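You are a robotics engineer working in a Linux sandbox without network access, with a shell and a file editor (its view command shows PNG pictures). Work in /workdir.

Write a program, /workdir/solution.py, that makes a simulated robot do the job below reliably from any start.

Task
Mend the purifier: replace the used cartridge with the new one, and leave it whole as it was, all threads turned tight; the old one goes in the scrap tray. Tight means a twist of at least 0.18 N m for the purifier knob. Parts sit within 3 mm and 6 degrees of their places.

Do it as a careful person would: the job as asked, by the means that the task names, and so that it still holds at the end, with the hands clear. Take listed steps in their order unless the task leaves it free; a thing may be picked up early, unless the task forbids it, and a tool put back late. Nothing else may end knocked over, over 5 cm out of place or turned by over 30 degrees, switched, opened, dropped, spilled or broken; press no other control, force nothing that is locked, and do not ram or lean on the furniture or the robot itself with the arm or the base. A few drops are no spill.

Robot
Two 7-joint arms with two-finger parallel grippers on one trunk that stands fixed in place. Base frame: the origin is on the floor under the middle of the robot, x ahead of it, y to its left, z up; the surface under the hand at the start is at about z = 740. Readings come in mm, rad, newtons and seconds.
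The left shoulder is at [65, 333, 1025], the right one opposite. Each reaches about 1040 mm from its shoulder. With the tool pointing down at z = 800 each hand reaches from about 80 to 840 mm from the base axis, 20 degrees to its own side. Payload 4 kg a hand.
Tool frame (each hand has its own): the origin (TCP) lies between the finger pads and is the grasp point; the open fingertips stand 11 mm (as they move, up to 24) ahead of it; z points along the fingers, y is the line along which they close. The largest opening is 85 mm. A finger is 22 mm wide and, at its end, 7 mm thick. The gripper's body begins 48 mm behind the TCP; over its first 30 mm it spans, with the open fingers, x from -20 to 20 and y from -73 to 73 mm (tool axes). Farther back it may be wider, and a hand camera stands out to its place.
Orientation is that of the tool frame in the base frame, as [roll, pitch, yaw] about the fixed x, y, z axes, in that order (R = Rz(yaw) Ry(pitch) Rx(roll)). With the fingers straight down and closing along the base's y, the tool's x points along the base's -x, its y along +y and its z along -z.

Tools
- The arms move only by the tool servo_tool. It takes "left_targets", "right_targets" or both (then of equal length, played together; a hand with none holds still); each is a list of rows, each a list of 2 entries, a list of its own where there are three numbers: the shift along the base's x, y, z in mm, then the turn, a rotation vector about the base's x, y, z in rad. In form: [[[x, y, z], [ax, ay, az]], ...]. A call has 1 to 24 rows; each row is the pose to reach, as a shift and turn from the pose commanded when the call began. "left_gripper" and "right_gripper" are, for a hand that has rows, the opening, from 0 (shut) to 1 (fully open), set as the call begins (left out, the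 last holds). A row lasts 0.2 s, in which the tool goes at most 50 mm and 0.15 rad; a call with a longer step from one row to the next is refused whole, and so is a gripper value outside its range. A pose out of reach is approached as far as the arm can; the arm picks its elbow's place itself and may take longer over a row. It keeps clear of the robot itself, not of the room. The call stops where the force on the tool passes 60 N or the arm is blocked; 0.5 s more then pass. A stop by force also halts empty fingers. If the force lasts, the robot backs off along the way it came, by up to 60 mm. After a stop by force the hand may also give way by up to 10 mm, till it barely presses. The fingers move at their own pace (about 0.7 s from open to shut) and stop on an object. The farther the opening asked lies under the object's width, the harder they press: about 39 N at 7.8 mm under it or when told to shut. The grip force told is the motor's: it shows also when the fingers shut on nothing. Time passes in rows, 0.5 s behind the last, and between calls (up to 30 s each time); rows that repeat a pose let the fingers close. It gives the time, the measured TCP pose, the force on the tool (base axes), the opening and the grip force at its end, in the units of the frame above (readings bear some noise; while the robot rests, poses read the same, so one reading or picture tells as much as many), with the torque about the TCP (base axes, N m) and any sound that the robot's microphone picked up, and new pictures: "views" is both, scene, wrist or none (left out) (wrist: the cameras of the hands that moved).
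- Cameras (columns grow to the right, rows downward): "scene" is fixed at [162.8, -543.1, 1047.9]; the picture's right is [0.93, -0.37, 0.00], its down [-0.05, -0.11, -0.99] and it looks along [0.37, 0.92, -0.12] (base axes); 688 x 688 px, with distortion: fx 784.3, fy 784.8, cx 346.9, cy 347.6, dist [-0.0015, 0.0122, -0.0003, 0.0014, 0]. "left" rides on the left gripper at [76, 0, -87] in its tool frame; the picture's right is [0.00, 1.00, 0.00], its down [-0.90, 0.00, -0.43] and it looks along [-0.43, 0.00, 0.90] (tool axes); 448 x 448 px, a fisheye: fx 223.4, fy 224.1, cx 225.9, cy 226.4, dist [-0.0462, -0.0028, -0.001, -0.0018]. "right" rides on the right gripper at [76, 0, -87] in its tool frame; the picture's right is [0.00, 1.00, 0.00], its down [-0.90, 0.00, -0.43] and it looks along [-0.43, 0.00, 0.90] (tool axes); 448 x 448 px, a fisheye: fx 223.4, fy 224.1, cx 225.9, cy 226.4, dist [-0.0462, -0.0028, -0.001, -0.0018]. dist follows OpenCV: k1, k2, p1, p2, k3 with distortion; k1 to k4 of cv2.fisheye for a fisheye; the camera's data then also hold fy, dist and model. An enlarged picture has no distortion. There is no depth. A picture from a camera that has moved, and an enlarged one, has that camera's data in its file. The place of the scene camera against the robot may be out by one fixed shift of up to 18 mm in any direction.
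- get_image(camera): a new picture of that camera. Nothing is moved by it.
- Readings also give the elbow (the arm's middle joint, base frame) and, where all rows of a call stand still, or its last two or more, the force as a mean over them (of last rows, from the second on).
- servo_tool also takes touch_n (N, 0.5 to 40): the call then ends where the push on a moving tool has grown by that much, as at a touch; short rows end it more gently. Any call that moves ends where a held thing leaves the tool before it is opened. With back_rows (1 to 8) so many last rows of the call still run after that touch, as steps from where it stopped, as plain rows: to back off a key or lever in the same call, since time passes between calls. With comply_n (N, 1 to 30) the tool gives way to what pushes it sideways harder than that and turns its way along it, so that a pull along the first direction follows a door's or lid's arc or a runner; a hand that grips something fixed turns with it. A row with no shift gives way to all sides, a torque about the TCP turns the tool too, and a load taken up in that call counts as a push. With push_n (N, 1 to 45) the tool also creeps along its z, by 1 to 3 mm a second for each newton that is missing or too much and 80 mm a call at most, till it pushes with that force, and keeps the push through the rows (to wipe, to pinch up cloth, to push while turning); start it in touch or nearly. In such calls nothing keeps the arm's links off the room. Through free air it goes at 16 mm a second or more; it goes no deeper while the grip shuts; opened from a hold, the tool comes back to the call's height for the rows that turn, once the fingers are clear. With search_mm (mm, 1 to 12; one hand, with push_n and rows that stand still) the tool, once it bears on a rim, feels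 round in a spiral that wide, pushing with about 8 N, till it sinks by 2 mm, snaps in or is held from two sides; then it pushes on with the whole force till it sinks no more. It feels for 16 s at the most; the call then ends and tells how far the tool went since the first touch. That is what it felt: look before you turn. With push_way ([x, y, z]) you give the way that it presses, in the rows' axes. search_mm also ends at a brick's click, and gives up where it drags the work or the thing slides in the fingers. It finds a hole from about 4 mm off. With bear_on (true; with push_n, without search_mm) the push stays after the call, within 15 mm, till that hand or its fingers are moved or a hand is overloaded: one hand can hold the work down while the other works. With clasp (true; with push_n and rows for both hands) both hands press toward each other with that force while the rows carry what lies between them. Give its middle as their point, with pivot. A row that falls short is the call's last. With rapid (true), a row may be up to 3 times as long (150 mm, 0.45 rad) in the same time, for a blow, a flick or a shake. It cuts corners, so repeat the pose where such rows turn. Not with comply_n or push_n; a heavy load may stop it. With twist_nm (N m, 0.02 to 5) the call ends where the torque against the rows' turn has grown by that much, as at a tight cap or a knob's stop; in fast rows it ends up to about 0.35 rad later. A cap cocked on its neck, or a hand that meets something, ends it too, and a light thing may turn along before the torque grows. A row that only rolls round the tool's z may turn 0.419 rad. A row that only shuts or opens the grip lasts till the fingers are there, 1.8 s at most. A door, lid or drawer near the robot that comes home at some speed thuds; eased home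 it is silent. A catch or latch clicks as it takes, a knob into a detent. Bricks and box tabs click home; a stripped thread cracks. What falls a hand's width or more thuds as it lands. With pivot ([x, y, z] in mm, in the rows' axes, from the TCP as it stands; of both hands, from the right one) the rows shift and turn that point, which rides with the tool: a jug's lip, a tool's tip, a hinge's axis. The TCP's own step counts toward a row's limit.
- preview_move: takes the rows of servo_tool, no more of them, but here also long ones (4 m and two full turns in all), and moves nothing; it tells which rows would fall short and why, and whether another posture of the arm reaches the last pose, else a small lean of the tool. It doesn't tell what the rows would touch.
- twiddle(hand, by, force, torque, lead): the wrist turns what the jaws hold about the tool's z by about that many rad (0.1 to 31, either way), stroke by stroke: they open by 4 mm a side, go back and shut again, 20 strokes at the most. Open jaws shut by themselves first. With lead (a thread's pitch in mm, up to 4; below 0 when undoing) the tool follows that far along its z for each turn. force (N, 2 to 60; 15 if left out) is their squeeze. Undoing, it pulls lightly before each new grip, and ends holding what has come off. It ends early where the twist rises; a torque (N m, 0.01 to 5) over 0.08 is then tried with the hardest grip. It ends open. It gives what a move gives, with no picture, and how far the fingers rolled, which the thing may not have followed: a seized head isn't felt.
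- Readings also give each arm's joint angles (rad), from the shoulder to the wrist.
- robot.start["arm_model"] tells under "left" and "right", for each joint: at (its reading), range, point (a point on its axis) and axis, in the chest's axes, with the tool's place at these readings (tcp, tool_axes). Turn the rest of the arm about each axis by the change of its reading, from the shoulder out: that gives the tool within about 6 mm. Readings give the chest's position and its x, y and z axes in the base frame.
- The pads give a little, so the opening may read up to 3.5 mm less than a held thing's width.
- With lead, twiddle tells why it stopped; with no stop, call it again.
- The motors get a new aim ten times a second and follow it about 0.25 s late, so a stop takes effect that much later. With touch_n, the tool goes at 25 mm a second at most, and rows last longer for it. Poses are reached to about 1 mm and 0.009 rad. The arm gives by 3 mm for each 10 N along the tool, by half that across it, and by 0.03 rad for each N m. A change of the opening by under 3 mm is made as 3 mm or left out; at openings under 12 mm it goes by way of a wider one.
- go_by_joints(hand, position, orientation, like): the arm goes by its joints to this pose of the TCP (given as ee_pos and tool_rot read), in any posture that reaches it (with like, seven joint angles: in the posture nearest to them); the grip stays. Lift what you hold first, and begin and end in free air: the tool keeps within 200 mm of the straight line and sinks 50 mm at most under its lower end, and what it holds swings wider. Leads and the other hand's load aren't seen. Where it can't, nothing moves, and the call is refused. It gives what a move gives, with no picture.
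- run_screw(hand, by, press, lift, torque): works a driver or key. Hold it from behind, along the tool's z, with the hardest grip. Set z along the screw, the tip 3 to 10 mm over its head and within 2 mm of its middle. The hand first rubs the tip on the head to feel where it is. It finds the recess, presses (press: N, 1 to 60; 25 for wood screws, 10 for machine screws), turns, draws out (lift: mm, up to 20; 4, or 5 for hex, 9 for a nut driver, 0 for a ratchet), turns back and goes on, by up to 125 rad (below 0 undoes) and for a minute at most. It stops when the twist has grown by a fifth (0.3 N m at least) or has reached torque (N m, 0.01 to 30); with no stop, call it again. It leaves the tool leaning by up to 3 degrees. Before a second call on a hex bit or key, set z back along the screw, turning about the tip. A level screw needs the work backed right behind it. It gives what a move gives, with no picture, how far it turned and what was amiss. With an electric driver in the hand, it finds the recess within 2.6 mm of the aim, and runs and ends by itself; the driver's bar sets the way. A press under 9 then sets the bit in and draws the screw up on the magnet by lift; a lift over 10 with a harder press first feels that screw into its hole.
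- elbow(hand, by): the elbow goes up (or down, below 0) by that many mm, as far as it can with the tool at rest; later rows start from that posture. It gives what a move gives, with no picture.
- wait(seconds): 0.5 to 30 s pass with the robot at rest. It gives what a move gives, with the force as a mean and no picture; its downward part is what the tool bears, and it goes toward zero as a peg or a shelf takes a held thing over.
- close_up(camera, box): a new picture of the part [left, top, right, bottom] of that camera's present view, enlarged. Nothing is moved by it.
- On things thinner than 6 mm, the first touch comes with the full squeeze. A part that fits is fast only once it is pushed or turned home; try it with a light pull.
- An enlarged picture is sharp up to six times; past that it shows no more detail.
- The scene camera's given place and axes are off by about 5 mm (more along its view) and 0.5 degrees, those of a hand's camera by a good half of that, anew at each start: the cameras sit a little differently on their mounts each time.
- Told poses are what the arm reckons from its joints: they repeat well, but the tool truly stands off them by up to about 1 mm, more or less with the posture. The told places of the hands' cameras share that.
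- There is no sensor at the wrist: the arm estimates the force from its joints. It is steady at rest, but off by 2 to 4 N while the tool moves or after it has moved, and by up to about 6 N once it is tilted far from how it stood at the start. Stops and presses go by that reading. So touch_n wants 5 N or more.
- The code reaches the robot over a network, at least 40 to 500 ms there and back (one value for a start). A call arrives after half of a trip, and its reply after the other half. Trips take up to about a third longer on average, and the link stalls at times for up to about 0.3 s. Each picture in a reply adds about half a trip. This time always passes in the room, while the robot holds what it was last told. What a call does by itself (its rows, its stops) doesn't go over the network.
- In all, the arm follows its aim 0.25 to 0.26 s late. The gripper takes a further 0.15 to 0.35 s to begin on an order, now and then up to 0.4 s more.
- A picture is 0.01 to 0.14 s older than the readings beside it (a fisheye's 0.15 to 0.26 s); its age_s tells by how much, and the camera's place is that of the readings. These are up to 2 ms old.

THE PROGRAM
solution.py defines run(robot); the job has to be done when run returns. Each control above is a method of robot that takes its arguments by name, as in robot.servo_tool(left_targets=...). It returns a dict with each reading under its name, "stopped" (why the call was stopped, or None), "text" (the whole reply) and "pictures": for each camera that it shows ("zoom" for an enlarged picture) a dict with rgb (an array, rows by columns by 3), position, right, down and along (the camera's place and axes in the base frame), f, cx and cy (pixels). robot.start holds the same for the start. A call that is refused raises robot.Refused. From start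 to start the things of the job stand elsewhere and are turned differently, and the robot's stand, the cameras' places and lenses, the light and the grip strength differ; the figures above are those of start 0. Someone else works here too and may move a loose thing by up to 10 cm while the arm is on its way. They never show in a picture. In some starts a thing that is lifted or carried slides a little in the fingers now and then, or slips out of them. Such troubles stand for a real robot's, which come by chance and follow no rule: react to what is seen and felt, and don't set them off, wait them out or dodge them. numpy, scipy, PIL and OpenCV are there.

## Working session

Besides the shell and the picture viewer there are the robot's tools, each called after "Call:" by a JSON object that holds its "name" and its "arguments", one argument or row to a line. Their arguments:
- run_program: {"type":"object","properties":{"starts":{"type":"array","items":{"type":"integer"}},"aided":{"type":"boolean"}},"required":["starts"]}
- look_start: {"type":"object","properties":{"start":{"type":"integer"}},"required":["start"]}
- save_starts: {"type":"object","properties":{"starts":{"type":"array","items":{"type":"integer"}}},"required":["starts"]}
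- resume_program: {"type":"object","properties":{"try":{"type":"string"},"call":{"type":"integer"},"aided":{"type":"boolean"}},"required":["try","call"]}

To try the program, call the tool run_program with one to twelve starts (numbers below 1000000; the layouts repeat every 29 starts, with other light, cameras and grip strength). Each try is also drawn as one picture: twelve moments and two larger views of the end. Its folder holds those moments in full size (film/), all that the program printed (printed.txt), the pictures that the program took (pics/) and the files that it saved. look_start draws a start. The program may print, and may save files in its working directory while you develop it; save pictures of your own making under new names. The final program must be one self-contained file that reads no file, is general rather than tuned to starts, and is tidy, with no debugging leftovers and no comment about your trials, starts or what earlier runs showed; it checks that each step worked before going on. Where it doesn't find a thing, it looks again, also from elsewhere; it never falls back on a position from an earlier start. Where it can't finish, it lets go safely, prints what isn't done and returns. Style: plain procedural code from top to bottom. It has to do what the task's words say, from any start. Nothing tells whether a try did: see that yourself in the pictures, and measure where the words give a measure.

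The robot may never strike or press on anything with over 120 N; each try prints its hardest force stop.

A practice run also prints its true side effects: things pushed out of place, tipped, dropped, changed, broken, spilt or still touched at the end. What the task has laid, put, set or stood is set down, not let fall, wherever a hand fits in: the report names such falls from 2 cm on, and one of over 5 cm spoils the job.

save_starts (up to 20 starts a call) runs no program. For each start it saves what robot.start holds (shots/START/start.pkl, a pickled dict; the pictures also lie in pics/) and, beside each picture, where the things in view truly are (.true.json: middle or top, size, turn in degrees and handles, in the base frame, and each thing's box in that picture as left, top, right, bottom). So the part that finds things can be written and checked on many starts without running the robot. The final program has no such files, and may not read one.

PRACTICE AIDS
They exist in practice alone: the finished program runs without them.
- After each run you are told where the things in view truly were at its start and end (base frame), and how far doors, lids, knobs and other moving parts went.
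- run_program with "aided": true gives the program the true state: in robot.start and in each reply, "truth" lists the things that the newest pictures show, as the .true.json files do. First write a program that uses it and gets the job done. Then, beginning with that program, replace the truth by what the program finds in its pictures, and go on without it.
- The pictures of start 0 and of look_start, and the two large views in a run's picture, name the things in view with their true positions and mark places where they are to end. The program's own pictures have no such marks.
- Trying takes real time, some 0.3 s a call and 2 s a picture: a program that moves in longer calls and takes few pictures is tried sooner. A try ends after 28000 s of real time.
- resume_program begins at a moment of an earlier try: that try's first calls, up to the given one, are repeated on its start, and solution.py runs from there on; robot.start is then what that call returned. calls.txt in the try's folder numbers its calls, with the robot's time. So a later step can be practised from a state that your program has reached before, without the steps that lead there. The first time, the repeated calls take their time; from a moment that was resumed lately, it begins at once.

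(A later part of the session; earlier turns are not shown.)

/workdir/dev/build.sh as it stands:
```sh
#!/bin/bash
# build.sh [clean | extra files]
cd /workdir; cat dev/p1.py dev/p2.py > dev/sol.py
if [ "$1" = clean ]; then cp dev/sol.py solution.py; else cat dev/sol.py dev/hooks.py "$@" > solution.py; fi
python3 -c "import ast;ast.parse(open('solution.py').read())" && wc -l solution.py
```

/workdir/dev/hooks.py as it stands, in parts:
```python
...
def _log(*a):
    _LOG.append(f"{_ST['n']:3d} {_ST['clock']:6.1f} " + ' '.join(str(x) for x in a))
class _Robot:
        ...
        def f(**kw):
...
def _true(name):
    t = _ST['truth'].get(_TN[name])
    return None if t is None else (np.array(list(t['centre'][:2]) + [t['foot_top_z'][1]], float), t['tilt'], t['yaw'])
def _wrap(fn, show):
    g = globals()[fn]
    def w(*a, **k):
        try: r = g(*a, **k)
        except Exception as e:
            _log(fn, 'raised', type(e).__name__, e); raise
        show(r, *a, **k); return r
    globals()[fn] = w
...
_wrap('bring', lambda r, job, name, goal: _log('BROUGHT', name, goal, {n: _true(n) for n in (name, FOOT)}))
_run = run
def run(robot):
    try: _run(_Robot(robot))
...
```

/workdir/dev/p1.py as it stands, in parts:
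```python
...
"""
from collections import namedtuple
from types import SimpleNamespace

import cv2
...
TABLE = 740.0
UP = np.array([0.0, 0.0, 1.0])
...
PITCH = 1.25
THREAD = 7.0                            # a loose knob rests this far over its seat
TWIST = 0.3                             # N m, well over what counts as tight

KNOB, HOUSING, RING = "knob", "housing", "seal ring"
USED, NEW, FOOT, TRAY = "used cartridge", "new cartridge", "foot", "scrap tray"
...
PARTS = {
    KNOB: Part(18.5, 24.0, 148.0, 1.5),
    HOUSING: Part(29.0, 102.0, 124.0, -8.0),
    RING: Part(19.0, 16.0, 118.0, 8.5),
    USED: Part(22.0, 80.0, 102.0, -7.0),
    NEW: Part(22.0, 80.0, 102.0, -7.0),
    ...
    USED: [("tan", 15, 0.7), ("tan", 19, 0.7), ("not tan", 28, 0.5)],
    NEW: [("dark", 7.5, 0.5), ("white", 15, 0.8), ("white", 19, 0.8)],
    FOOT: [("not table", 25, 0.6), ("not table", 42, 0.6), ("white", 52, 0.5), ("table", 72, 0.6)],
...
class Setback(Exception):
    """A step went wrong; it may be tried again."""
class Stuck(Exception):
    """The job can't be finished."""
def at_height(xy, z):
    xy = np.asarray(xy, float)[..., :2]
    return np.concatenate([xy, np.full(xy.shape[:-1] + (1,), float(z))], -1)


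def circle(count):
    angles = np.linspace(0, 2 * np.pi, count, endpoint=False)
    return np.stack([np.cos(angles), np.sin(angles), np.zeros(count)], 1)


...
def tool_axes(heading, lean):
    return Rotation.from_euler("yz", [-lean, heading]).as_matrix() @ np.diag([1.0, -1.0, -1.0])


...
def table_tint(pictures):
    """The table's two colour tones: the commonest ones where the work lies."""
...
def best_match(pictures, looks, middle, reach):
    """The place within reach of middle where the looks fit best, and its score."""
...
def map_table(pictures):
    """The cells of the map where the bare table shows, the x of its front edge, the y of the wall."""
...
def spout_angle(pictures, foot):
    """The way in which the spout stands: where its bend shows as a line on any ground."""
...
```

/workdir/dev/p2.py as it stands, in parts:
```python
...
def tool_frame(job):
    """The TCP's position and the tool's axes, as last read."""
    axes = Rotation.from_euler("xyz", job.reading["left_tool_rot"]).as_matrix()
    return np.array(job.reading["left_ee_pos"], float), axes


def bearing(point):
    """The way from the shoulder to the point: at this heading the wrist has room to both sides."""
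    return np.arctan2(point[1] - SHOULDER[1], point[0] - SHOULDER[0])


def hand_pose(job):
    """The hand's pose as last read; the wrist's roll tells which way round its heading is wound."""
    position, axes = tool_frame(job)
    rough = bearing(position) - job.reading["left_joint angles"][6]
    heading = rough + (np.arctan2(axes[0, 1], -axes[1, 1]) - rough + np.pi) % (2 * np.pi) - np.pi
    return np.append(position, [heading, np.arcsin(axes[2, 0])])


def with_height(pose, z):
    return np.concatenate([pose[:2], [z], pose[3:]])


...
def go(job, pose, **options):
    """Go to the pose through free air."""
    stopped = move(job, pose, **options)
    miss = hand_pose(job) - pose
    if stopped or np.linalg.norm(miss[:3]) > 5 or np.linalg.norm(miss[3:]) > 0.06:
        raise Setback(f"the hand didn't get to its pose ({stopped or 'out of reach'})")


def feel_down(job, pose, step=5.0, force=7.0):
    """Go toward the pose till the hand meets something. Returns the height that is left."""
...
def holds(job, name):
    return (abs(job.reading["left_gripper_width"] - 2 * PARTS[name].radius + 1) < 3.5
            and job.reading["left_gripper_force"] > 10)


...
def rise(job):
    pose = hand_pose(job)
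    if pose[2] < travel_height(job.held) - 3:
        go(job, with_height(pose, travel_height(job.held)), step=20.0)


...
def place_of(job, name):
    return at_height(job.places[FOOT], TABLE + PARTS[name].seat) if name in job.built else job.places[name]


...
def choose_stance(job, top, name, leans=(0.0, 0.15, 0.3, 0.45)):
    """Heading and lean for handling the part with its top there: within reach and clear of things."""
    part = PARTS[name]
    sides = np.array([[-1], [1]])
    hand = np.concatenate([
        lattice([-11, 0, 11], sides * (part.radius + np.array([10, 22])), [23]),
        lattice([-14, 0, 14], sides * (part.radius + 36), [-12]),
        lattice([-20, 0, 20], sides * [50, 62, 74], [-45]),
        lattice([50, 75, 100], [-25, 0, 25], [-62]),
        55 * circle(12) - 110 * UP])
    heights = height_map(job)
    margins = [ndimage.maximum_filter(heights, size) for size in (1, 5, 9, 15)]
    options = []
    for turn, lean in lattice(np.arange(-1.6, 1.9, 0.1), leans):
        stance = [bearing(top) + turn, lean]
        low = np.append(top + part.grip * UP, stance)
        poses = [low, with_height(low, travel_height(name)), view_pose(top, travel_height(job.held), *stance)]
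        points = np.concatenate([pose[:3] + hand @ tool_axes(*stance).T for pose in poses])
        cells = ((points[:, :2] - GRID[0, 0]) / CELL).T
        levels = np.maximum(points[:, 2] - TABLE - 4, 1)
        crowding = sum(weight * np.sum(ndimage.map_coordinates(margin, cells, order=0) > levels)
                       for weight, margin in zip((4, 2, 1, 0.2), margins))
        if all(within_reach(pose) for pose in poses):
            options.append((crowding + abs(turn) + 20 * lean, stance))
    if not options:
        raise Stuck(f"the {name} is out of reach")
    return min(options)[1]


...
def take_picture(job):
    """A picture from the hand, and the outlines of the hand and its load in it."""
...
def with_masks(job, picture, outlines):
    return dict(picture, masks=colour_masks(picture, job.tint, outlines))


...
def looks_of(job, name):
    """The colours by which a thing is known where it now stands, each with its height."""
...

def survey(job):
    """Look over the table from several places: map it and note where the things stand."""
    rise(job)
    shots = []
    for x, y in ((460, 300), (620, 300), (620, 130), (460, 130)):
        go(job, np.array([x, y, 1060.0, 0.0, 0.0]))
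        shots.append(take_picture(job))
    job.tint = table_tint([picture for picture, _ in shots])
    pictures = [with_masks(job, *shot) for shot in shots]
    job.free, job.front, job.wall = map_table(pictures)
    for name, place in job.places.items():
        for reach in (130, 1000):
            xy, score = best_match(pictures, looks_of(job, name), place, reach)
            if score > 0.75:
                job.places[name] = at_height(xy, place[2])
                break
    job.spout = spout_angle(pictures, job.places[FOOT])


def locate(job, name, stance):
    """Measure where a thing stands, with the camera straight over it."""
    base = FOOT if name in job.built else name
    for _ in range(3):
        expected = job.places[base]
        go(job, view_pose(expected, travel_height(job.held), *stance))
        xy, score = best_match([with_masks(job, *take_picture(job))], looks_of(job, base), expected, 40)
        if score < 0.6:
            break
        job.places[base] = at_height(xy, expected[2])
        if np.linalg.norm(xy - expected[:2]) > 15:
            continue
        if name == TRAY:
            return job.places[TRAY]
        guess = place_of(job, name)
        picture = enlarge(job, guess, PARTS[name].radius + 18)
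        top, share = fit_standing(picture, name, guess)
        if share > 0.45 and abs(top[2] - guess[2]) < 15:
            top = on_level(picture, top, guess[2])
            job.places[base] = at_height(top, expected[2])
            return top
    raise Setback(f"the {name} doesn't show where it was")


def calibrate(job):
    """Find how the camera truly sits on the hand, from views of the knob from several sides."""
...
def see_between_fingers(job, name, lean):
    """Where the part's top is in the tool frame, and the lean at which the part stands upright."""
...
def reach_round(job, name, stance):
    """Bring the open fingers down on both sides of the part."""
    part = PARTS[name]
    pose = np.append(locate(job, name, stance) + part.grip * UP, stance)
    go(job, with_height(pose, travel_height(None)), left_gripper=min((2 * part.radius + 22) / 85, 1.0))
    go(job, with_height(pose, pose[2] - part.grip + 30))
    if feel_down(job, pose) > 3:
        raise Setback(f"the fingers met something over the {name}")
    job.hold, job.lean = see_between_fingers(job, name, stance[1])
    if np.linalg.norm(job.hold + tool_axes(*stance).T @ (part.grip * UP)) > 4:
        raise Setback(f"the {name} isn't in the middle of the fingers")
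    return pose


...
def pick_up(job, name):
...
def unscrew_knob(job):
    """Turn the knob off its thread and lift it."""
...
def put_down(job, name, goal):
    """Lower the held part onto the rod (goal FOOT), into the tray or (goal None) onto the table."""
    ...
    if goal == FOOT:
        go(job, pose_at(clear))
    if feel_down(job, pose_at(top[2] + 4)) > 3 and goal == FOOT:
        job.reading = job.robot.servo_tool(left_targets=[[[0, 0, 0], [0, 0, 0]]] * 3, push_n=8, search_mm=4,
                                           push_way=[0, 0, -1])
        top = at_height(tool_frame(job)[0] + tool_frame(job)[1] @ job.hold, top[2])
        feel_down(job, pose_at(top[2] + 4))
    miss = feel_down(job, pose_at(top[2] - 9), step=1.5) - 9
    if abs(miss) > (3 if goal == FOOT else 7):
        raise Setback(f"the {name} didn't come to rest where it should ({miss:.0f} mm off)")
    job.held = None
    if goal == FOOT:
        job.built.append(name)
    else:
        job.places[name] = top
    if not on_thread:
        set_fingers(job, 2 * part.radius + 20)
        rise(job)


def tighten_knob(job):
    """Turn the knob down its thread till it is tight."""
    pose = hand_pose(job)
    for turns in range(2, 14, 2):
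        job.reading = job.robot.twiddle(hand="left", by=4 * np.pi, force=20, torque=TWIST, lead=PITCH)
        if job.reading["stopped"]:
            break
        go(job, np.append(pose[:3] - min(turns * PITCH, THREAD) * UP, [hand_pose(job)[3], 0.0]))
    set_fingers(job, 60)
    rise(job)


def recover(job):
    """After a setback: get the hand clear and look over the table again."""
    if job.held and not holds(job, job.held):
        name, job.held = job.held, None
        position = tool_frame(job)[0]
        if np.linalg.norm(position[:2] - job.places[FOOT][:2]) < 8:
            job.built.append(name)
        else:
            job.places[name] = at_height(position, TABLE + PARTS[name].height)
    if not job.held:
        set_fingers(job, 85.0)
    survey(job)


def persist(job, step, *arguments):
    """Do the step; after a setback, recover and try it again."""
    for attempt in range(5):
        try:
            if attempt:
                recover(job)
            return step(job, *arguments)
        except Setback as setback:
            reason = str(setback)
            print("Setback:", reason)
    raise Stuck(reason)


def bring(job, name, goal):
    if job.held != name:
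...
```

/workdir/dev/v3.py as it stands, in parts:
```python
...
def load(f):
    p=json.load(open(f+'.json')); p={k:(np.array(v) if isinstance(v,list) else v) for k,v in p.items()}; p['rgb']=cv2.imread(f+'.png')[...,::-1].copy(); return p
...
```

View /workdir/dev/a.png

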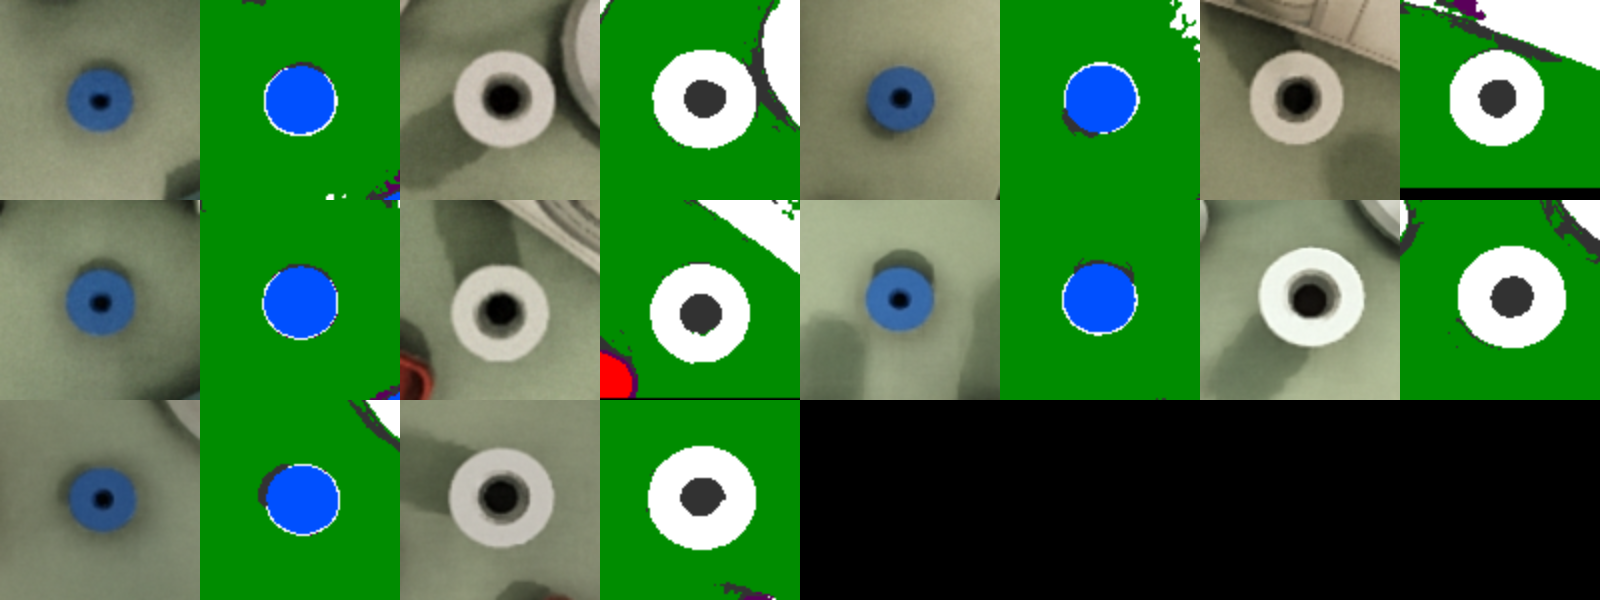

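```bash
cd /workdir && cp dev/p2.py dev/p2_old.py && python3 - <<'E'
s=open('dev/p1.py').read()
s=s.replace('("dark", 7.5, 0.5)','("dark", 7, 0.5)')
s=s.replace('''TWIST = 0.3                             # N m, well over what counts as tight
''','''SNUG, TIGHT = 0.3, 0.5                  # N m at the wrist, both well over the twist asked for
''')
s=s.replace("from collections import namedtuple\n","from collections import namedtuple\nfrom contextlib import suppress\n")
open('dev/p1.py','w').write(s)
s=open('dev/p2.py').read()
s=s.replace("55 * circle(12) - 110 * UP])","65 * circle(12) - 85 * UP])")
a=s.index('def survey(job):'); b=s.index('def locate(')
s=s[:a]+'''def survey(job):
    """Look over the table from four places, others each time: map it and note where the things stand."""
    rise(job)
    shots = []
    shift = np.array([[0, 0, 0, 0, 0], [-45, -50, 0, 0, 0], [-45, 45, 0, 0.4, 0]])[job.surveys % 3]
    job.surveys += 1
    for x, y in ((460, 300), (620, 300), (620, 130), (460, 130)):
        go(job, shift + [x, y, 1060.0, 0.0, 0.0])
        shots.append(take_picture(job))
    job.tint = table_tint([picture for picture, _ in shots])
    pictures = [with_masks(job, *shot) for shot in shots]
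    job.free, job.front, job.wall = map_table(pictures)
    job.lost = []
    for name, place in job.places.items():
        for reach in (130, 1500):
            xy, score = best_match(pictures, looks_of(job, name), place, reach)
            if score > 0.75:
                job.places[name] = at_height(xy, place[2])
                break
        else:
            job.lost.append(name)
    job.spout = spout_angle(pictures, job.places[FOOT])


'''+s[b:]
s=s.replace('''    if np.linalg.norm(job.hold + tool_axes(*stance).T @ (part.grip * UP)) > 4:
''','''    offset = tool_axes(*stance) @ job.hold + part.grip * UP
    if np.linalg.norm(offset[:2]) > 4 or abs(offset[2]) > THREAD + 3:
''')
s=s.replace('''    if abs(miss) > (3 if goal == FOOT else 7):
''','''    if not -8 < miss < (3 if goal == FOOT else 7):
''')
s=s.replace('''    job.held = None
    if goal == FOOT:
        job.built.append(name)''','''    job.held = None
    job.done.add((name, goal))
    if goal == FOOT:
        job.built.append(name)''')
a=s.index('def tighten_knob(job):')
s=s[:a]+'''def tighten_knob(job):
    """Turn the knob down its thread; for the last bit, bear on it so that the foot can't spin along."""
    if not holds(job, KNOB) or abs(job.lean) > 0.04:
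        set_fingers(job, 60.0)
        rise(job)
        reach_round(job, KNOB, [bearing(job.places[FOOT]), 0.0])
    seat = place_of(job, KNOB) + PARTS[KNOB].grip * UP
    for turns in range(2, 14, 2):
        job.reading = job.robot.twiddle(hand="left", by=4 * np.pi, force=20, torque=SNUG, lead=PITCH)
        if job.reading["stopped"]:
            break
        go(job, np.append(seat + max(THREAD - turns * PITCH, 0) * UP, [hand_pose(job)[3], 0.0]))
    go(job, np.append(seat, [bearing(seat) + 0.4, 0.0]), left_gripper=60 / 85)
    if see_between_fingers(job, KNOB, 0.0)[0][2] < PARTS[KNOB].grip - THREAD / 2:
        job.done.remove((KNOB, FOOT))
        raise Setback("the knob stopped short of its seat")
    set_fingers(job, 0.0)
    rows = [[[0, 0, 0], [0, 0, -0.025 * max(i - 3, 0)]] for i in range(24)]
    job.reading = job.robot.servo_tool(left_targets=rows, push_n=15, twist_nm=TIGHT)
    tight = holds(job, KNOB) and job.reading["stopped"]
    set_fingers(job, 60.0)
    rise(job)
    if not tight:
        raise Setback("the knob doesn't feel tight")


def look_at(job, name):
    return locate(job, name, choose_stance(job, place_of(job, name), name))


def bring(job, name, goal):
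    """Take the part to its goal, unless it was put there already, and see that it stands there."""
    if (name, goal) not in job.done:
        if name == KNOB and name in job.built:
            unscrew_knob(job)
        elif job.held != name:
            pick_up(job, name)
        put_down(job, name, goal)
    if (name, goal) == (KNOB, FOOT):
        tighten_knob(job)
    top = look_at(job, name)
    if goal == TRAY and np.linalg.norm((top - locate(job, TRAY, hand_pose(job)[3:]))[:2]) > 45:
        job.done.remove((name, goal))
        raise Setback(f"the {name} isn't in the {TRAY}")


def get_ready(job):
    """Move the right hand aside, bring the left one over the table and find the things."""
    aside = np.array([380.0, -300.0, 1120.0])
    shift = aside - job.reading["right_ee_pos"]
    count = int(np.linalg.norm(shift) / 40) + 1
    job.reading = job.robot.servo_tool(right_targets=[[(shift * (i + 1) / count).tolist(), [0, 0, 0]]
                                                      for i in range(count)])
    if np.linalg.norm(aside - job.reading["right_ee_pos"]) > 30:
        raise Stuck("the right hand doesn't get out of the way")
    job.reading = job.robot.go_by_joints(hand="left", position=[460, 280, 1080], orientation=[np.pi, 0, 0],
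                                         like=[0.15, 0.2, 0.0, 1.5, 0.0, 1.45, 0.15])
    survey(job)
    if job.lost:
        raise Setback(f"the {job.lost[0]} doesn't show")


# ---------------------------------------------------------------- when a step goes wrong

def note_loose(job, name, point):
    """The part has got away near the point; the next survey seeks it there first."""
    job.places[name] = at_height(point, TABLE + PARTS[name].height)
    job.done.discard((name, FOOT))


def recover(job, name=None):
    """Get the hand clear, look over the table again and make sure where the part is."""
    if job.held and not holds(job, job.held):
        note_loose(job, job.held, tool_frame(job)[0])
        job.held = None
    if not job.held:
        set_fingers(job, 85.0)
    survey(job)
    if name in job.lost:
        del job.places[name]
        job.built.append(name)
    if name in job.built[-1:]:
        try:
            look_at(job, name)
        except Setback:
            note_loose(job, job.built.pop(), job.places[FOOT])
            raise Setback(f"the {name} shows neither on the rod nor on the table")


def persist(job, step, *arguments):
    """Do the step; after a setback, recover and try it again."""
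    for attempt in range(6):
        try:
            if attempt:
                recover(job, *arguments[:1])
            return step(job, *arguments)
        except (Setback, job.robot.Refused) as setback:
            reason = str(setback)
            print("Setback:", reason)
    raise Stuck(reason)


def let_go(job):
    """Stand what the hand holds on the table, or else on what lies under it, and take the hand clear."""
    troubles = (Setback, Stuck, job.robot.Refused)
    with suppress(*troubles):
        if job.held:
            rise(job)
            put_down(job, job.held, None)
    with suppress(*troubles):
        if job.held:
            feel_down(job, with_height(hand_pose(job), TABLE + 25))
    job.held = None
    with suppress(*troubles):
        set_fingers(job, 85.0)
        rise(job)


# ---------------------------------------------------------------- the job

def new_job(robot):
    """What the program knows: at first only what the things are and how the purifier is built."""
    job = SimpleNamespace(robot=robot, reading=robot.start, mount=np.zeros(6), surveys=0,
                          held=None, built=[USED, RING, HOUSING, KNOB], done=set())
    job.places = {name: np.array([0.0, 0.0, TABLE + PARTS[name].height]) for name in (FOOT, NEW, TRAY)}
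    position, axes = tool_frame(job)
    lens = robot.start["pictures"]["left"]
    job.lens = dict(lens, position=(lens["position"] - position) @ axes,
                    **{axis: lens[axis] @ axes for axis in ("right", "down", "along")})
    return job


def run(robot):
    job = new_job(robot)
    steps = [(KNOB, None), (HOUSING, None), (RING, None), (USED, TRAY),
             (NEW, FOOT), (RING, FOOT), (HOUSING, FOOT), (KNOB, FOOT), (USED, TRAY)]
    try:
        persist(job, get_ready)
        persist(job, calibrate)
        while steps:
            persist(job, bring, *steps[0])
            steps.pop(0)
        print("Done: the new cartridge is in, the knob is tight and the used cartridge stands in the tray.")
    except Stuck as reason:
        let_go(job)
        left = dict.fromkeys(f"{name} to the {goal or 'table'}" for name, goal in steps)
        print(f"Stopped, as {reason}. Not done:", ", ".join(left))
'''
open('dev/p2.py','w').write(s)
E
cat > dev/x3.py <<'E'

def _yaw(job, tag):
    job.robot.get_image(camera='left'); k = _true(KNOB); f = _true(FOOT); h = _true(HOUSING)
    _log('X', tag, 'rel', k and f and (k[2] - f[2] + 180) % 360 - 180, 'foot', f, 'knob', k)
_sf = set_fingers
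def set_fingers(job, w):
    _sf(job, w); _yaw(job, 'fingers %d' % w)
def _run(robot):
    job = new_job(robot); get_ready(job); calibrate(job); job.done.add((KNOB, FOOT))
    for i in range(2):
        reach_round(job, KNOB, [bearing(job.places[FOOT]) - 0.6, 0.0])
        set_fingers(job, 0)
        job.reading = job.robot.servo_tool(left_targets=[[[0, 0, 0], [0, 0, 0.3 * i]] for i in (1, 2, 3, 4, 4)]); _yaw(job, 'undone')
        try: tighten_knob(job)
        except Setback as e: print(e)
        _yaw(job, 'end')
E
dev/build.sh dev/x3.py
```

```text
940 solution.py
```

Call:
{"name": "run_program", "arguments": {
  "starts": [31,45],
  "aided": true
}}

```text
start 31: the program ran to its end; ended at 138 s after 69 calls; force stops 0; side effects: none; picture: runs/017_start31/film.png
truly, at the start (base frame, mm): purifier foot middle [449.0, 67.0, 808.0], turned -139.0 degrees; new cartridge middle [598.0, 251.0, 780.0], turned -100.0 degrees; purifier housing middle [445.0, 85.0, 813.0], turned -139.0 degrees; purifier knob middle [445.0, 85.0, 876.0], turned -139.0 degrees; scrap tray top [440.0, 375.0, 744.0], turned -18.0 degrees; scrap tray middle [440.0, 375.0, 755.0], turned -18.0 degrees; water basin middle [397.0, -115.0, 760.0], turned -90.0 degrees; battery middle [507.0, -210.0, 765.0], turned -90.0 degrees; water pump middle [347.0, -245.0, 766.0], turned -90.0 degrees; battery cover middle [442.0, -245.0, 755.0], turned -90.0 degrees; noodle strainer middle [569.0, -115.0, 761.0], turned -90.0 degrees
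truly, at the end (base frame, mm): purifier foot middle [449.0, 67.0, 808.0], turned -139.0 degrees; new cartridge middle [598.0, 251.0, 780.0], turned -100.0 degrees; purifier housing middle [445.0, 84.0, 813.0], turned -139.0 degrees; purifier knob middle [445.0, 84.0, 876.0], turned -160.0 degrees; scrap tray top [440.0, 375.0, 744.0], turned -18.0 degrees; water basin middle [397.0, -115.0, 760.0], turned -90.0 degrees; noodle strainer middle [569.0, -115.0, 761.0], turned -90.0 degrees; leaflet middle [751.0, 133.0, 873.0], turned -87.0 degrees; battery middle [507.0, -210.0, 765.0], turned -90.0 degrees; scrap tray middle [440.0, 375.0, 755.0], turned -18.0 degrees; battery cover middle [442.0, -245.0, 755.0], turned -90.0 degrees; water pump middle [347.0, -245.0, 766.0], turned -90.0 degrees; dipping cup middle [582.0, -218.0, 762.0], turned -90.0 degrees; battery middle [507.0, -280.0, 765.0], turned -90.0 degrees; pump spout middle [578.0, -286.0, 753.0], turned 80.0 degrees

start 45: the program ran to its end; ended at 123 s after 69 calls; force stops 0; side effects: none; picture: runs/017_start45/film.png
truly, at the start (base frame, mm): purifier foot middle [577.0, 61.0, 808.0], turned -101.0 degrees; new cartridge middle [718.0, 325.0, 780.0], turned -87.0 degrees; purifier housing middle [564.0, 72.0, 813.0], turned -101.0 degrees; purifier knob middle [564.0, 72.0, 876.0], turned -101.0 degrees; scrap tray top [518.0, 348.0, 744.0], turned -68.0 degrees; scrap tray middle [518.0, 348.0, 755.0], turned -68.0 degrees; water basin middle [547.0, -115.0, 760.0], turned -90.0 degrees; water pump middle [497.0, -245.0, 766.0], turned -90.0 degrees; battery cover middle [592.0, -245.0, 755.0], turned -90.0 degrees; battery middle [657.0, -210.0, 765.0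], turned -90.0 degrees; battery middle [657.0, -280.0, 765.0], turned -90.0 degrees
truly, at the end (base frame, mm): purifier foot middle [577.0, 61.0, 808.0], turned -102.0 degrees; new cartridge middle [718.0, 325.0, 780.0], turned -87.0 degrees; purifier housing middle [564.0, 72.0, 813.0], turned -102.0 degrees; purifier knob middle [564.0, 72.0, 876.0], turned -117.0 degrees; scrap tray top [518.0, 348.0, 744.0], turned -68.0 degrees; water basin middle [547.0, -115.0, 760.0], turned -90.0 degrees; noodle strainer middle [719.0, -115.0, 761.0], turned -90.0 degrees; scrap tray middle [518.0, 348.0, 755.0], turned -68.0 degrees; leaflet middle [858.0, 211.0, 873.0], turned -89.0 degrees; battery middle [657.0, -210.0, 765.0], turned -90.0 degrees; battery cover middle [592.0, -245.0, 755.0], turned -90.0 degrees; water pump middle [497.0, -245.0, 766.0], turned -90.0 degrees; dipping cup middle [732.0, -218.0, 762.0], turned -90.0 degrees; battery middle [657.0, -280.0, 765.0], turned -90.0 degrees; pump spout middle [728.0, -286.0, 753.0], turned 80.0 degrees
```

```bash
cd /workdir && for s in 31 45; do grep -A60 "X undone" runs/017_start$s/log.txt | grep " X \|twid\|push_n\|HOLD" | sed 's/ el \[[^]]*\]//' | cut -c1-330; echo; done
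```

```text
 38   63.6 X undone rel 68.0 foot (array([449.,  67., 875.]), 0, -139.0) knob (array([445.,  85., 888.]), 0, -71.0)
 39   78.9     twidd 0 {'by': 12.566370614359172, 'force': 20, 'torque': 0.3, 'lead': 1.25} [445.3, 84.5, 890.0] [3.14, -0.001, -1.388] F [-0.2, -0.3, 0.0] Tz -0.38 w 54.0 0.0 j7 1.155 ['fingers rolled: 1.239', 'strokes: 3', 'stopped: the twist at the wrist rose to the torque asked for']
 41   82.2 HOLD knob [ 0.36 -0.65  1.27] 0.005
 43   85.1 X fingers 0 rel -16.0 foot (array([449.,  67., 875.]), 0, -139.0) knob (array([445.,  85., 888.]), 0, -155.0)
 44   89.6     servo 24 {'push_n': 15, 'twist_nm': 0.5} [446.0, 84.1, 887.2] [3.142, -0.005, -0.375] F [-1.0, -1.4, 2.0] Tz -0.09 w 35.6 21.2 j7 0.291 ['stopped in row 13 (left hand): the torque grew by the amount asked']
 46   91.3 X fingers 60 rel -16.0 foot (array([449.,  67., 875.]), 0, -139.0) knob (array([445.,  85., 888.]), 0, -155.0)
 48   93.2 X end rel -16.0 foot (array([449.,  67., 875.]), 0, -139.0) knob (array([445.,  85., 888.]), 0, -155.0)
 55  102.6 HOLD knob [0.12 0.51 1.21] -0.006
 57  105.5 X fingers 0 rel -16.0 foot (array([449.,  67., 875.]), 0, -139.0) knob (array([445.,  84., 888.]), 0, -155.0)
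 59  108.0 X undone rel 52.0 foot (array([449.,  67., 875.]), 0, -139.0) knob (array([445.,  84., 888.]), 0, -87.0)
 60  123.5     twidd 0 {'by': 12.566370614359172, 'force': 20, 'torque': 0.3, 'lead': 1.25} [445.1, 85.1, 889.1] [3.138, 0.0, -1.476] F [-1.6, -1.1, -0.6] Tz -0.14 w 55.2 0.1 j7 1.337 ['fingers rolled: 1.239', 'strokes: 3', 'stopped: the twist at the wrist rose to the torque asked for']
 62  127.0 HOLD knob [0.72 0.23 0.95] -0.001
 64  129.5 X fingers 0 rel -20.0 foot (array([449.,  67., 875.]), 0, -140.0) knob (array([445.,  84., 888.]), 0, -160.0)
 65  134.2     servo 24 {'push_n': 15, 'twist_nm': 0.5} [445.9, 84.0, 886.9] [-3.142, -0.003, -0.45] F [0.5, -2.9, 1.8] Tz -0.13 w 35.6 23.5 j7 0.463 ['stopped in row 17 (left hand): the torque grew by the amount asked']
 67  135.8 X fingers 60 rel -21.0 foot (array([449.,  67., 875.]), 0, -139.0) knob (array([445.,  84., 888.]), 0, -160.0)
 69  137.8 X end rel -21.0 foot (array([449.,  67., 875.]), 0, -139.0) knob (array([445.,  84., 888.]), 0, -160.0)

 38   55.9 X undone rel 68.0 foot (array([577.,  61., 875.]), 0, -101.0) knob (array([564.,  72., 888.]), 0, -33.0)
 39   70.5     twidd 0 {'by': 12.566370614359172, 'force': 20, 'torque': 0.3, 'lead': 1.25} [563.6, 71.9, 890.4] [3.138, 0.004, -1.328] F [-0.1, -0.6, 0.7] Tz 0.17 w 54.1 0.0 j7 1.138 ['fingers rolled: 1.222', 'strokes: 3', 'stopped: the twist at the wrist rose to the torque asked for']
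 41   73.9 HOLD knob [-0.03 -0.13  0.66] -0.000
 43   76.3 X fingers 0 rel -19.0 foot (array([577.,  61., 875.]), 0, -102.0) knob (array([564.,  72., 888.]), 0, -121.0)
 44   81.6     servo 24 {'push_n': 15, 'twist_nm': 0.5} [564.8, 71.7, 887.5] [3.138, -0.008, -0.29] F [0.0, 0.1, 0.1] Tz 0.1 w 35.6 24.7 j7 0.23 ['stopped in row 14 (left hand): the torque grew by the amount asked']
 46   83.1 X fingers 60 rel -19.0 foot (array([577.,  61., 875.]), 0, -102.0) knob (array([564.,  72., 888.]), 0, -121.0)
 48   84.8 X end rel -19.0 foot (array([577.,  61., 875.]), 0, -102.0) knob (array([564.,  72., 888.]), 0, -121.0)
 55   92.8 HOLD knob [ 0.   -0.93  1.12] -0.002
 57   95.3 X fingers 0 rel -19.0 foot (array([577.,  61., 875.]), 0, -102.0) knob (array([564.,  72., 888.]), 0, -121.0)
 59   97.6 X undone rel 33.0 foot (array([577.,  61., 875.]), 0, -102.0) knob (array([564.,  72., 888.]), 0, -69.0)
 60  112.0     twidd 0 {'by': 12.566370614359172, 'force': 20, 'torque': 0.3, 'lead': 1.25} [563.6, 72.0, 890.1] [3.134, -0.003, 0.344] F [-1.8, -0.1, -0.4] Tz -0.16 w 54.1 0.0 j7 -0.26 ['fingers rolled: 0.716', 'strokes: 2', 'stopped: the twist at the wrist rose to the torque asked for']
 62  113.7 HOLD knob [ 0.36 -0.15  1.32] -0.001
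 64  115.7 X fingers 0 rel -14.0 foot (array([577.,  61., 875.]), 0, -102.0) knob (array([564.,  72., 888.]), 0, -116.0)
 65  119.3     servo 24 {'push_n': 15, 'twist_nm': 0.5} [564.0, 71.8, 888.6] [3.138, -0.003, -0.216] F [0.4, 0.1, 2.2] Tz 0.05 w 35.6 24.7 j7 0.239 ['stopped in row 11 (left hand): the torque grew by the amount asked']
 67  120.8 X fingers 60 rel -15.0 foot (array([577.,  61., 875.]), 0, -102.0) knob (array([564.,  72., 888.]), 0, -117.0)
 69  122.4 X end rel -15.0 foot (array([577.,  61., 875.]), 0, -102.0) knob (array([564.,  72., 888.]), 0, -117.0)
```

```bash
cd /workdir && for s in 45; do grep -A60 "X undone" runs/017_start$s/log.txt | grep -v "match\|fit\|LOCATE" | sed 's/ el \[[^]]*\]//; s/foot (array.*//' | cut -c1-230|head -24; echo; done; sed -n 1,400p runs/016_start0/log.txt | grep -A14 "X undone" | sed 's/ el \[[^]]*\]//' | cut -c1-200; ls runs/017_start45/pics | tail -n 30 | tr '\n' ' '
```

```text
 38   55.9 X undone rel 68.0 
 39   70.5     twidd 0 {'by': 12.566370614359172, 'force': 20, 'torque': 0.3, 'lead': 1.25} [563.6, 71.9, 890.4] [3.138, 0.004, -1.328] F [-0.1, -0.6, 0.7] Tz 0.17 w 54.1 0.0 j7 1.138 ['fingers rolled: 1.222', 'strokes: 3', 'stopp
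 40   73.9     servo 13 {'left_gripper': 0.7058823529411765} [563.9, 72.5, 889.4] [3.138, 0.002, -0.082] F [-0.5, -0.2, 0.7] Tz -0.03 w 60.0 0.0 j7 0.051 
 41   73.9 HOLD knob [-0.03 -0.13  0.66] -0.000
 42   76.3     servo 1 {'left_gripper': 0.0} [563.5, 72.0, 889.6] [-3.14, -0.002, -0.084] F [-1.0, -0.9, 0.8] Tz 0.02 w 36.8 24.6 j7 0.047 
 43   76.3 X fingers 0 rel -19.0 
 44   81.6     servo 24 {'push_n': 15, 'twist_nm': 0.5} [564.8, 71.7, 887.5] [3.138, -0.008, -0.29] F [0.0, 0.1, 0.1] Tz 0.1 w 35.6 24.7 j7 0.23 ['stopped in row 14 (left hand): the torque grew by the amount asked']
 45   83.1     servo 1 {'left_gripper': 0.7058823529411765} [564.8, 71.7, 887.5] [3.138, -0.01, -0.281] F [-1.4, 0.0, 0.9] Tz 0.03 w 60.0 0.0 j7 0.222 
 46   83.1 X fingers 60 rel -19.0 
 47   84.8     servo 3  [565.2, 72.3, 924.9] [3.138, -0.01, -0.281] F [-0.3, -0.5, 0.0] Tz -0.08 w 60.0 0.1 j7 0.192 
 48   84.8 X end rel -19.0 
 49   87.6     servo 9  [527.5, 139.4, 924.7] [-3.14, 0.0, -1.086] F [0.3, -0.8, 0.5] Tz 0.04 w 60.0 0.1 j7 1.007 
 52   89.7     servo 3 {'left_gripper': 0.6941176470588235} [563.4, 72.8, 924.5] [-3.14, 0.002, -1.084] F [-0.7, -0.3, 1.6] Tz -0.05 w 60.0 0.0 j7 0.904 
 53   90.7     servo 2  [563.7, 72.8, 918.8] [-3.14, 0.002, -1.075] F [-0.8, -0.5, 0.3] Tz 0.11 w 60.0 0.0 j7 0.901 
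 54   92.8     servo 7 {'touch_n': 7.0} [562.8, 72.3, 888.9] [-3.141, 0.002, -1.084] F [-0.7, 0.1, 1.0] Tz 0.07 w 60.0 0.0 j7 0.92 
 55   92.8 HOLD knob [ 0.   -0.93  1.12] -0.002
 56   95.3     servo 1 {'left_gripper': 0.0} [563.2, 72.7, 889.6] [3.138, -0.002, -1.086] F [-0.1, 1.0, 1.2] Tz 0.08 w 36.8 24.9 j7 0.925 
 57   95.3 X fingers 0 rel -19.0 
 58   97.6     servo 5  [562.2, 71.6, 890.0] [3.136, -0.002, 0.117] F [-1.8, -2.0, 1.4] Tz 0.29 w 35.6 22.2 j7 -0.009 
 59   97.6 X undone rel 33.0 
 60  112.0     twidd 0 {'by': 12.566370614359172, 'force': 20, 'torque': 0.3, 'lead': 1.25} [563.6, 72.0, 890.1] [3.134, -0.003, 0.344] F [-1.8, -0.1, -0.4] Tz -0.16 w 54.1 0.0 j7 -0.26 ['fingers rolled: 0.716', 'strokes: 2', 'sto
 61  113.7     servo 5 {'left_gripper': 0.7058823529411765} [563.5, 72.5, 889.7] [-3.141, 0.002, -0.08] F [-0.9, -0.5, 1.0] Tz 0.08 w 60.0 0.1 j7 0.12 
 62  113.7 HOLD knob [ 0.36 -0.15  1.32] -0.001
 63  115.7     servo 1 {'left_gripper': 0.0} [563.3, 71.9, 889.6] [3.14, 0.002, -0.08] F [-0.8, -1.2, 1.6] Tz 0.05 w 36.3 25.2 j7 0.119 

 37   50.8 X undone 71.5 z 889.6 Fz 1.3 T  rel 23.0 foot -122.0 
 38   52.4     servo 4 {'push_n': 15, 'bear_on': True} [554.9, 152.0, 889.6] [-3.138, 0.003, 1.229] F [-4.6, 2.3, 14.8] Tz 0.05 w 36.5 38.7 j7 -1.278 
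 39   53.9     servo 4 {'push_n': 15, 'bear_on': True} [554.9, 152.0, 889.6] [-3.138, 0.003, 1.201] F [-3.2, 2.6, 13.3] Tz 0.07 w 36.5 38.3 j7 -1.253 
 40   55.3     servo 4 {'push_n': 15, 'bear_on': True} [554.9, 152.0, 889.6] [-3.136, 0.005, 1.184] F [-4.3, 2.5, 15.2] Tz 0.05 w 36.5 38.3 j7 -1.237 
 41   56.7     servo 4 {'push_n': 15, 'bear_on': True} [554.9, 152.0, 889.6] [-3.138, 0.005, 1.155] F [-3.5, 2.9, 13.9] Tz 0.0 w 36.5 38.2 j7 -1.213 
 42   56.7 X t 66.2 z 889.6 Fz 13.9 T 0.04 +- 0.03 rel 18.0 foot -122.0 
 43   58.5     servo 4 {'push_n': 15, 'bear_on': True} [554.9, 152.0, 889.6] [-3.136, 0.007, 1.138] F [-3.5, 1.7, 13.6] Tz 0.02 w 36.5 38.3 j7 -1.197 
 44   59.9     servo 4 {'push_n': 15, 'bear_on': True} [554.9, 152.1, 889.6] [-3.136, 0.007, 1.113] F [-3.8, 2.6, 14.6] Tz 0.03 w 36.5 38.2 j7 -1.178 
 45   61.4     servo 4 {'push_n': 15, 'bear_on': True} [554.9, 152.0, 889.6] [-3.136, 0.004, 1.093] F [-4.4, 2.2, 14.7] Tz -0.01 w 36.5 38.6 j7 -1.162 
 46   62.8     servo 4 {'push_n': 15, 'bear_on': True} [554.9, 152.0, 889.6] [-3.134, 0.005, 1.075] F [-4.0, 1.7, 15.2] Tz 0.04 w 36.5 38.6 j7 -1.147 
 47   62.8 X t 61.6 z 889.6 Fz 15.2 T 0.02 +- 0.02 rel 13.0 foot -122.0 
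 48   64.5     servo 4 {'push_n': 15, 'bear_on': True} [554.9, 152.2, 889.5] [3.142, 0.005, 1.049] F [-3.8, 1.9, 14.0] Tz -0.03 w 36.1 38.2 j7 -1.121 
 49   65.9     servo 4 {'push_n': 15, 'bear_on': True} [554.9, 152.2, 889.5] [-3.141, 0.007, 1.034] F [-3.8, 2.3, 14.2] Tz 0.01 w 36.1 38.4 j7 -1.108 
 50   67.3     servo 4 {'push_n': 15, 'bear_on': True} [554.9, 152.3, 889.5] [-3.14, 0.007, 1.007] F [-4.1, 2.5, 14.8] Tz 0.07 w 36.1 37.7 j7 -1.086 
 51   68.8     servo 4 {'push_n': 15, 'bear_on': True} [554.9, 152.3, 889.5] [-3.14, 0.007, 0.988] F [-4.0, 2.4, 14.6] Tz 0.03 w 36.1 38.0 j7 -1.068 
043_left.json 043_left.png 045_left.json 045_left.png 049_zoom.json 049_zoom.png 052_left.json 052_left.png 056_left.json 056_left.png 058_left.json 058_left.png 061_left.json 061_left.png 062_zoom.json 062_zoom.png 067_zoom.json 067_zoom.png 069_left.json 069_left.png 071_left.json 071_left.png 075_zoom.json 075_zoom.png 077_left.json 077_left.png 081_left.json 081_left.png 083_left.json 083_left.png 
```

```bash
cd /workdir && python3 - <<'E'
import json,glob,cv2,numpy as np
ims=[]
for f in sorted(glob.glob('/workdir/shots/*/pics/*scene*.true.json')):
    d=json.load(open(f)); d=d if isinstance(d,list) else d.get('things',d)
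    for t in d:
        if t['name']=='purifier housing':
            b=t['box']; im=cv2.imread(f.replace('.true.json','.png')); cx,cy=(b[0]+b[2])//2,(b[1]+b[3])//2; h=int((b[3]-b[1])*.8)
            c=im[max(cy-h,0):cy+h,max(cx-int(h*.7),0):cx+int(h*.7)]
            if c.size: c=cv2.resize(c,(175,250),interpolation=cv2.INTER_CUBIC); cv2.putText(c,str(t['yaw']),(3,14),0,.5,(255,0,255),1); ims.append(c)
ims=ims[:24]
while len(ims)%8: ims.append(ims[0]*0)
cv2.imwrite('dev/a.png',np.vstack([np.hstack(ims[i:i+8]) for i in range(0,len(ims),8)]))
E
for s in 0 3 6 16 27; do grep "BROUGHT housing" runs/014_start$s/log.txt | sed 's/array([^)]*)//g' | cut -c1-150; grep -o "w 3[56].[0-9] [0-9.]*" runs/014_start$s/log.txt | head -1; done
```

```text
 81  337.3 BROUGHT housing None {'housing': (, 0, -103.0), 'foot': (, 0, -122.0)}
223  530.2 BROUGHT housing foot {'housing': (, 0, -111.0), 'foot': (, 0, -122.0)}
w 36.9 39.2
 78  327.3 BROUGHT housing None {'housing': (, 0, -109.0), 'foot': (, 0, -122.0)}
201  528.5 BROUGHT housing foot {'housing': (, 0, -127.0), 'foot': (, 0, -122.0)}
w 36.5 30.1
 78  307.7 BROUGHT housing None {'housing': (, 0, -57.0), 'foot': (, 0, -95.0)}
199  467.5 BROUGHT housing foot {'housing': (, 0, -101.0), 'foot': (, 0, -95.0)}
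w 35.6 41.3
 81  334.1 BROUGHT housing None {'housing': (, 0, -87.0), 'foot': (, 0, -101.0)}
207  502.5 BROUGHT housing foot {'housing': (, 0, -102.0), 'foot': (, 0, -101.0)}
w 36.5 42.6
 81  362.6 BROUGHT housing None {'housing': (, 0, -115.0), 'foot': (, 0, -124.0)}
220  604.8 BROUGHT housing foot {'housing': (, 0, -44.0), 'foot': (, 0, -124.0)}
w 35.6 25.9
```

View /workdir/dev/a.png

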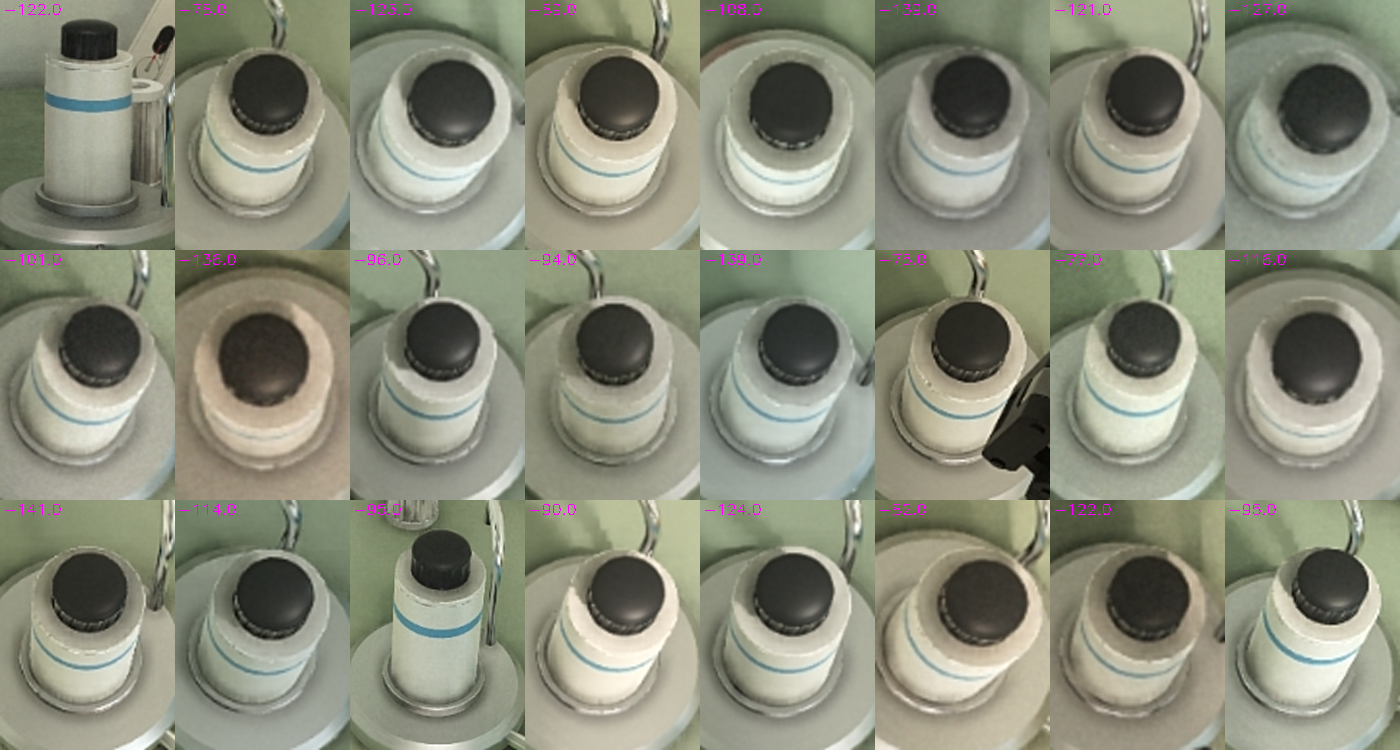

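```bash
cd /workdir && python3 - <<'E'
s=open('dev/p1.py').read()
s=s.replace('''SNUG, TIGHT = 0.3, 0.5                  # N m at the wrist, both well over the twist asked for
''','''TWIST = 0.3                             # N m, well over what counts as tight
''')
open('dev/p1.py','w').write(s)
s=open('dev/p2.py').read()
a=s.index('    for turns in range(2, 14, 2):\n        job.reading = job.robot.twiddle(hand="left", by=4'); b=s.index('def look_at(')
s=s[:a]+'''    for turns in range(2, 12, 2):
        job.reading = job.robot.twiddle(hand="left", by=4 * np.pi, force=20, torque=TWIST, lead=PITCH)
        if job.reading["stopped"]:
            break
        go(job, np.append(seat + max(THREAD - turns * PITCH, 0) * UP, [hand_pose(job)[3], 0.0]))
    tight = "twist" in str(job.reading["stopped"])
    go(job, np.append(seat, [bearing(seat), 0.0]), left_gripper=60 / 85)
    if see_between_fingers(job, KNOB, 0.0)[0][2] < PARTS[KNOB].grip - THREAD / 2:
        job.done.remove((KNOB, FOOT))
        raise Setback("the knob stopped short of its seat")
    set_fingers(job, 0.0)
    if not (tight and holds(job, KNOB)):
        raise Setback("the knob doesn't feel tight")
    job.reading = job.robot.servo_tool(left_targets=[[[0, 0, 0], [0, 0, -0.015 * i]] for i in range(22)],
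                                       push_n=0.25 * job.reading["left_gripper_force"])
    set_fingers(job, 60.0)
    rise(job)


'''+s[b:]
open('dev/p2.py','w').write(s)
s=open('dev/hooks.py').read()
s=s.replace("_run = run\n","""def _tk(r, job):
    job.robot.get_image(camera='left'); k = _true(KNOB); f = _true(FOOT)
    if k and f: _log('TIGHT rel', (k[2] - f[2] + 180) % 360 - 180, k, f)
_wrap('tighten_knob', _tk)
_run = run
""")
open('dev/hooks.py','w').write(s)
E
dev/build.sh
```

```text
928 solution.py
```

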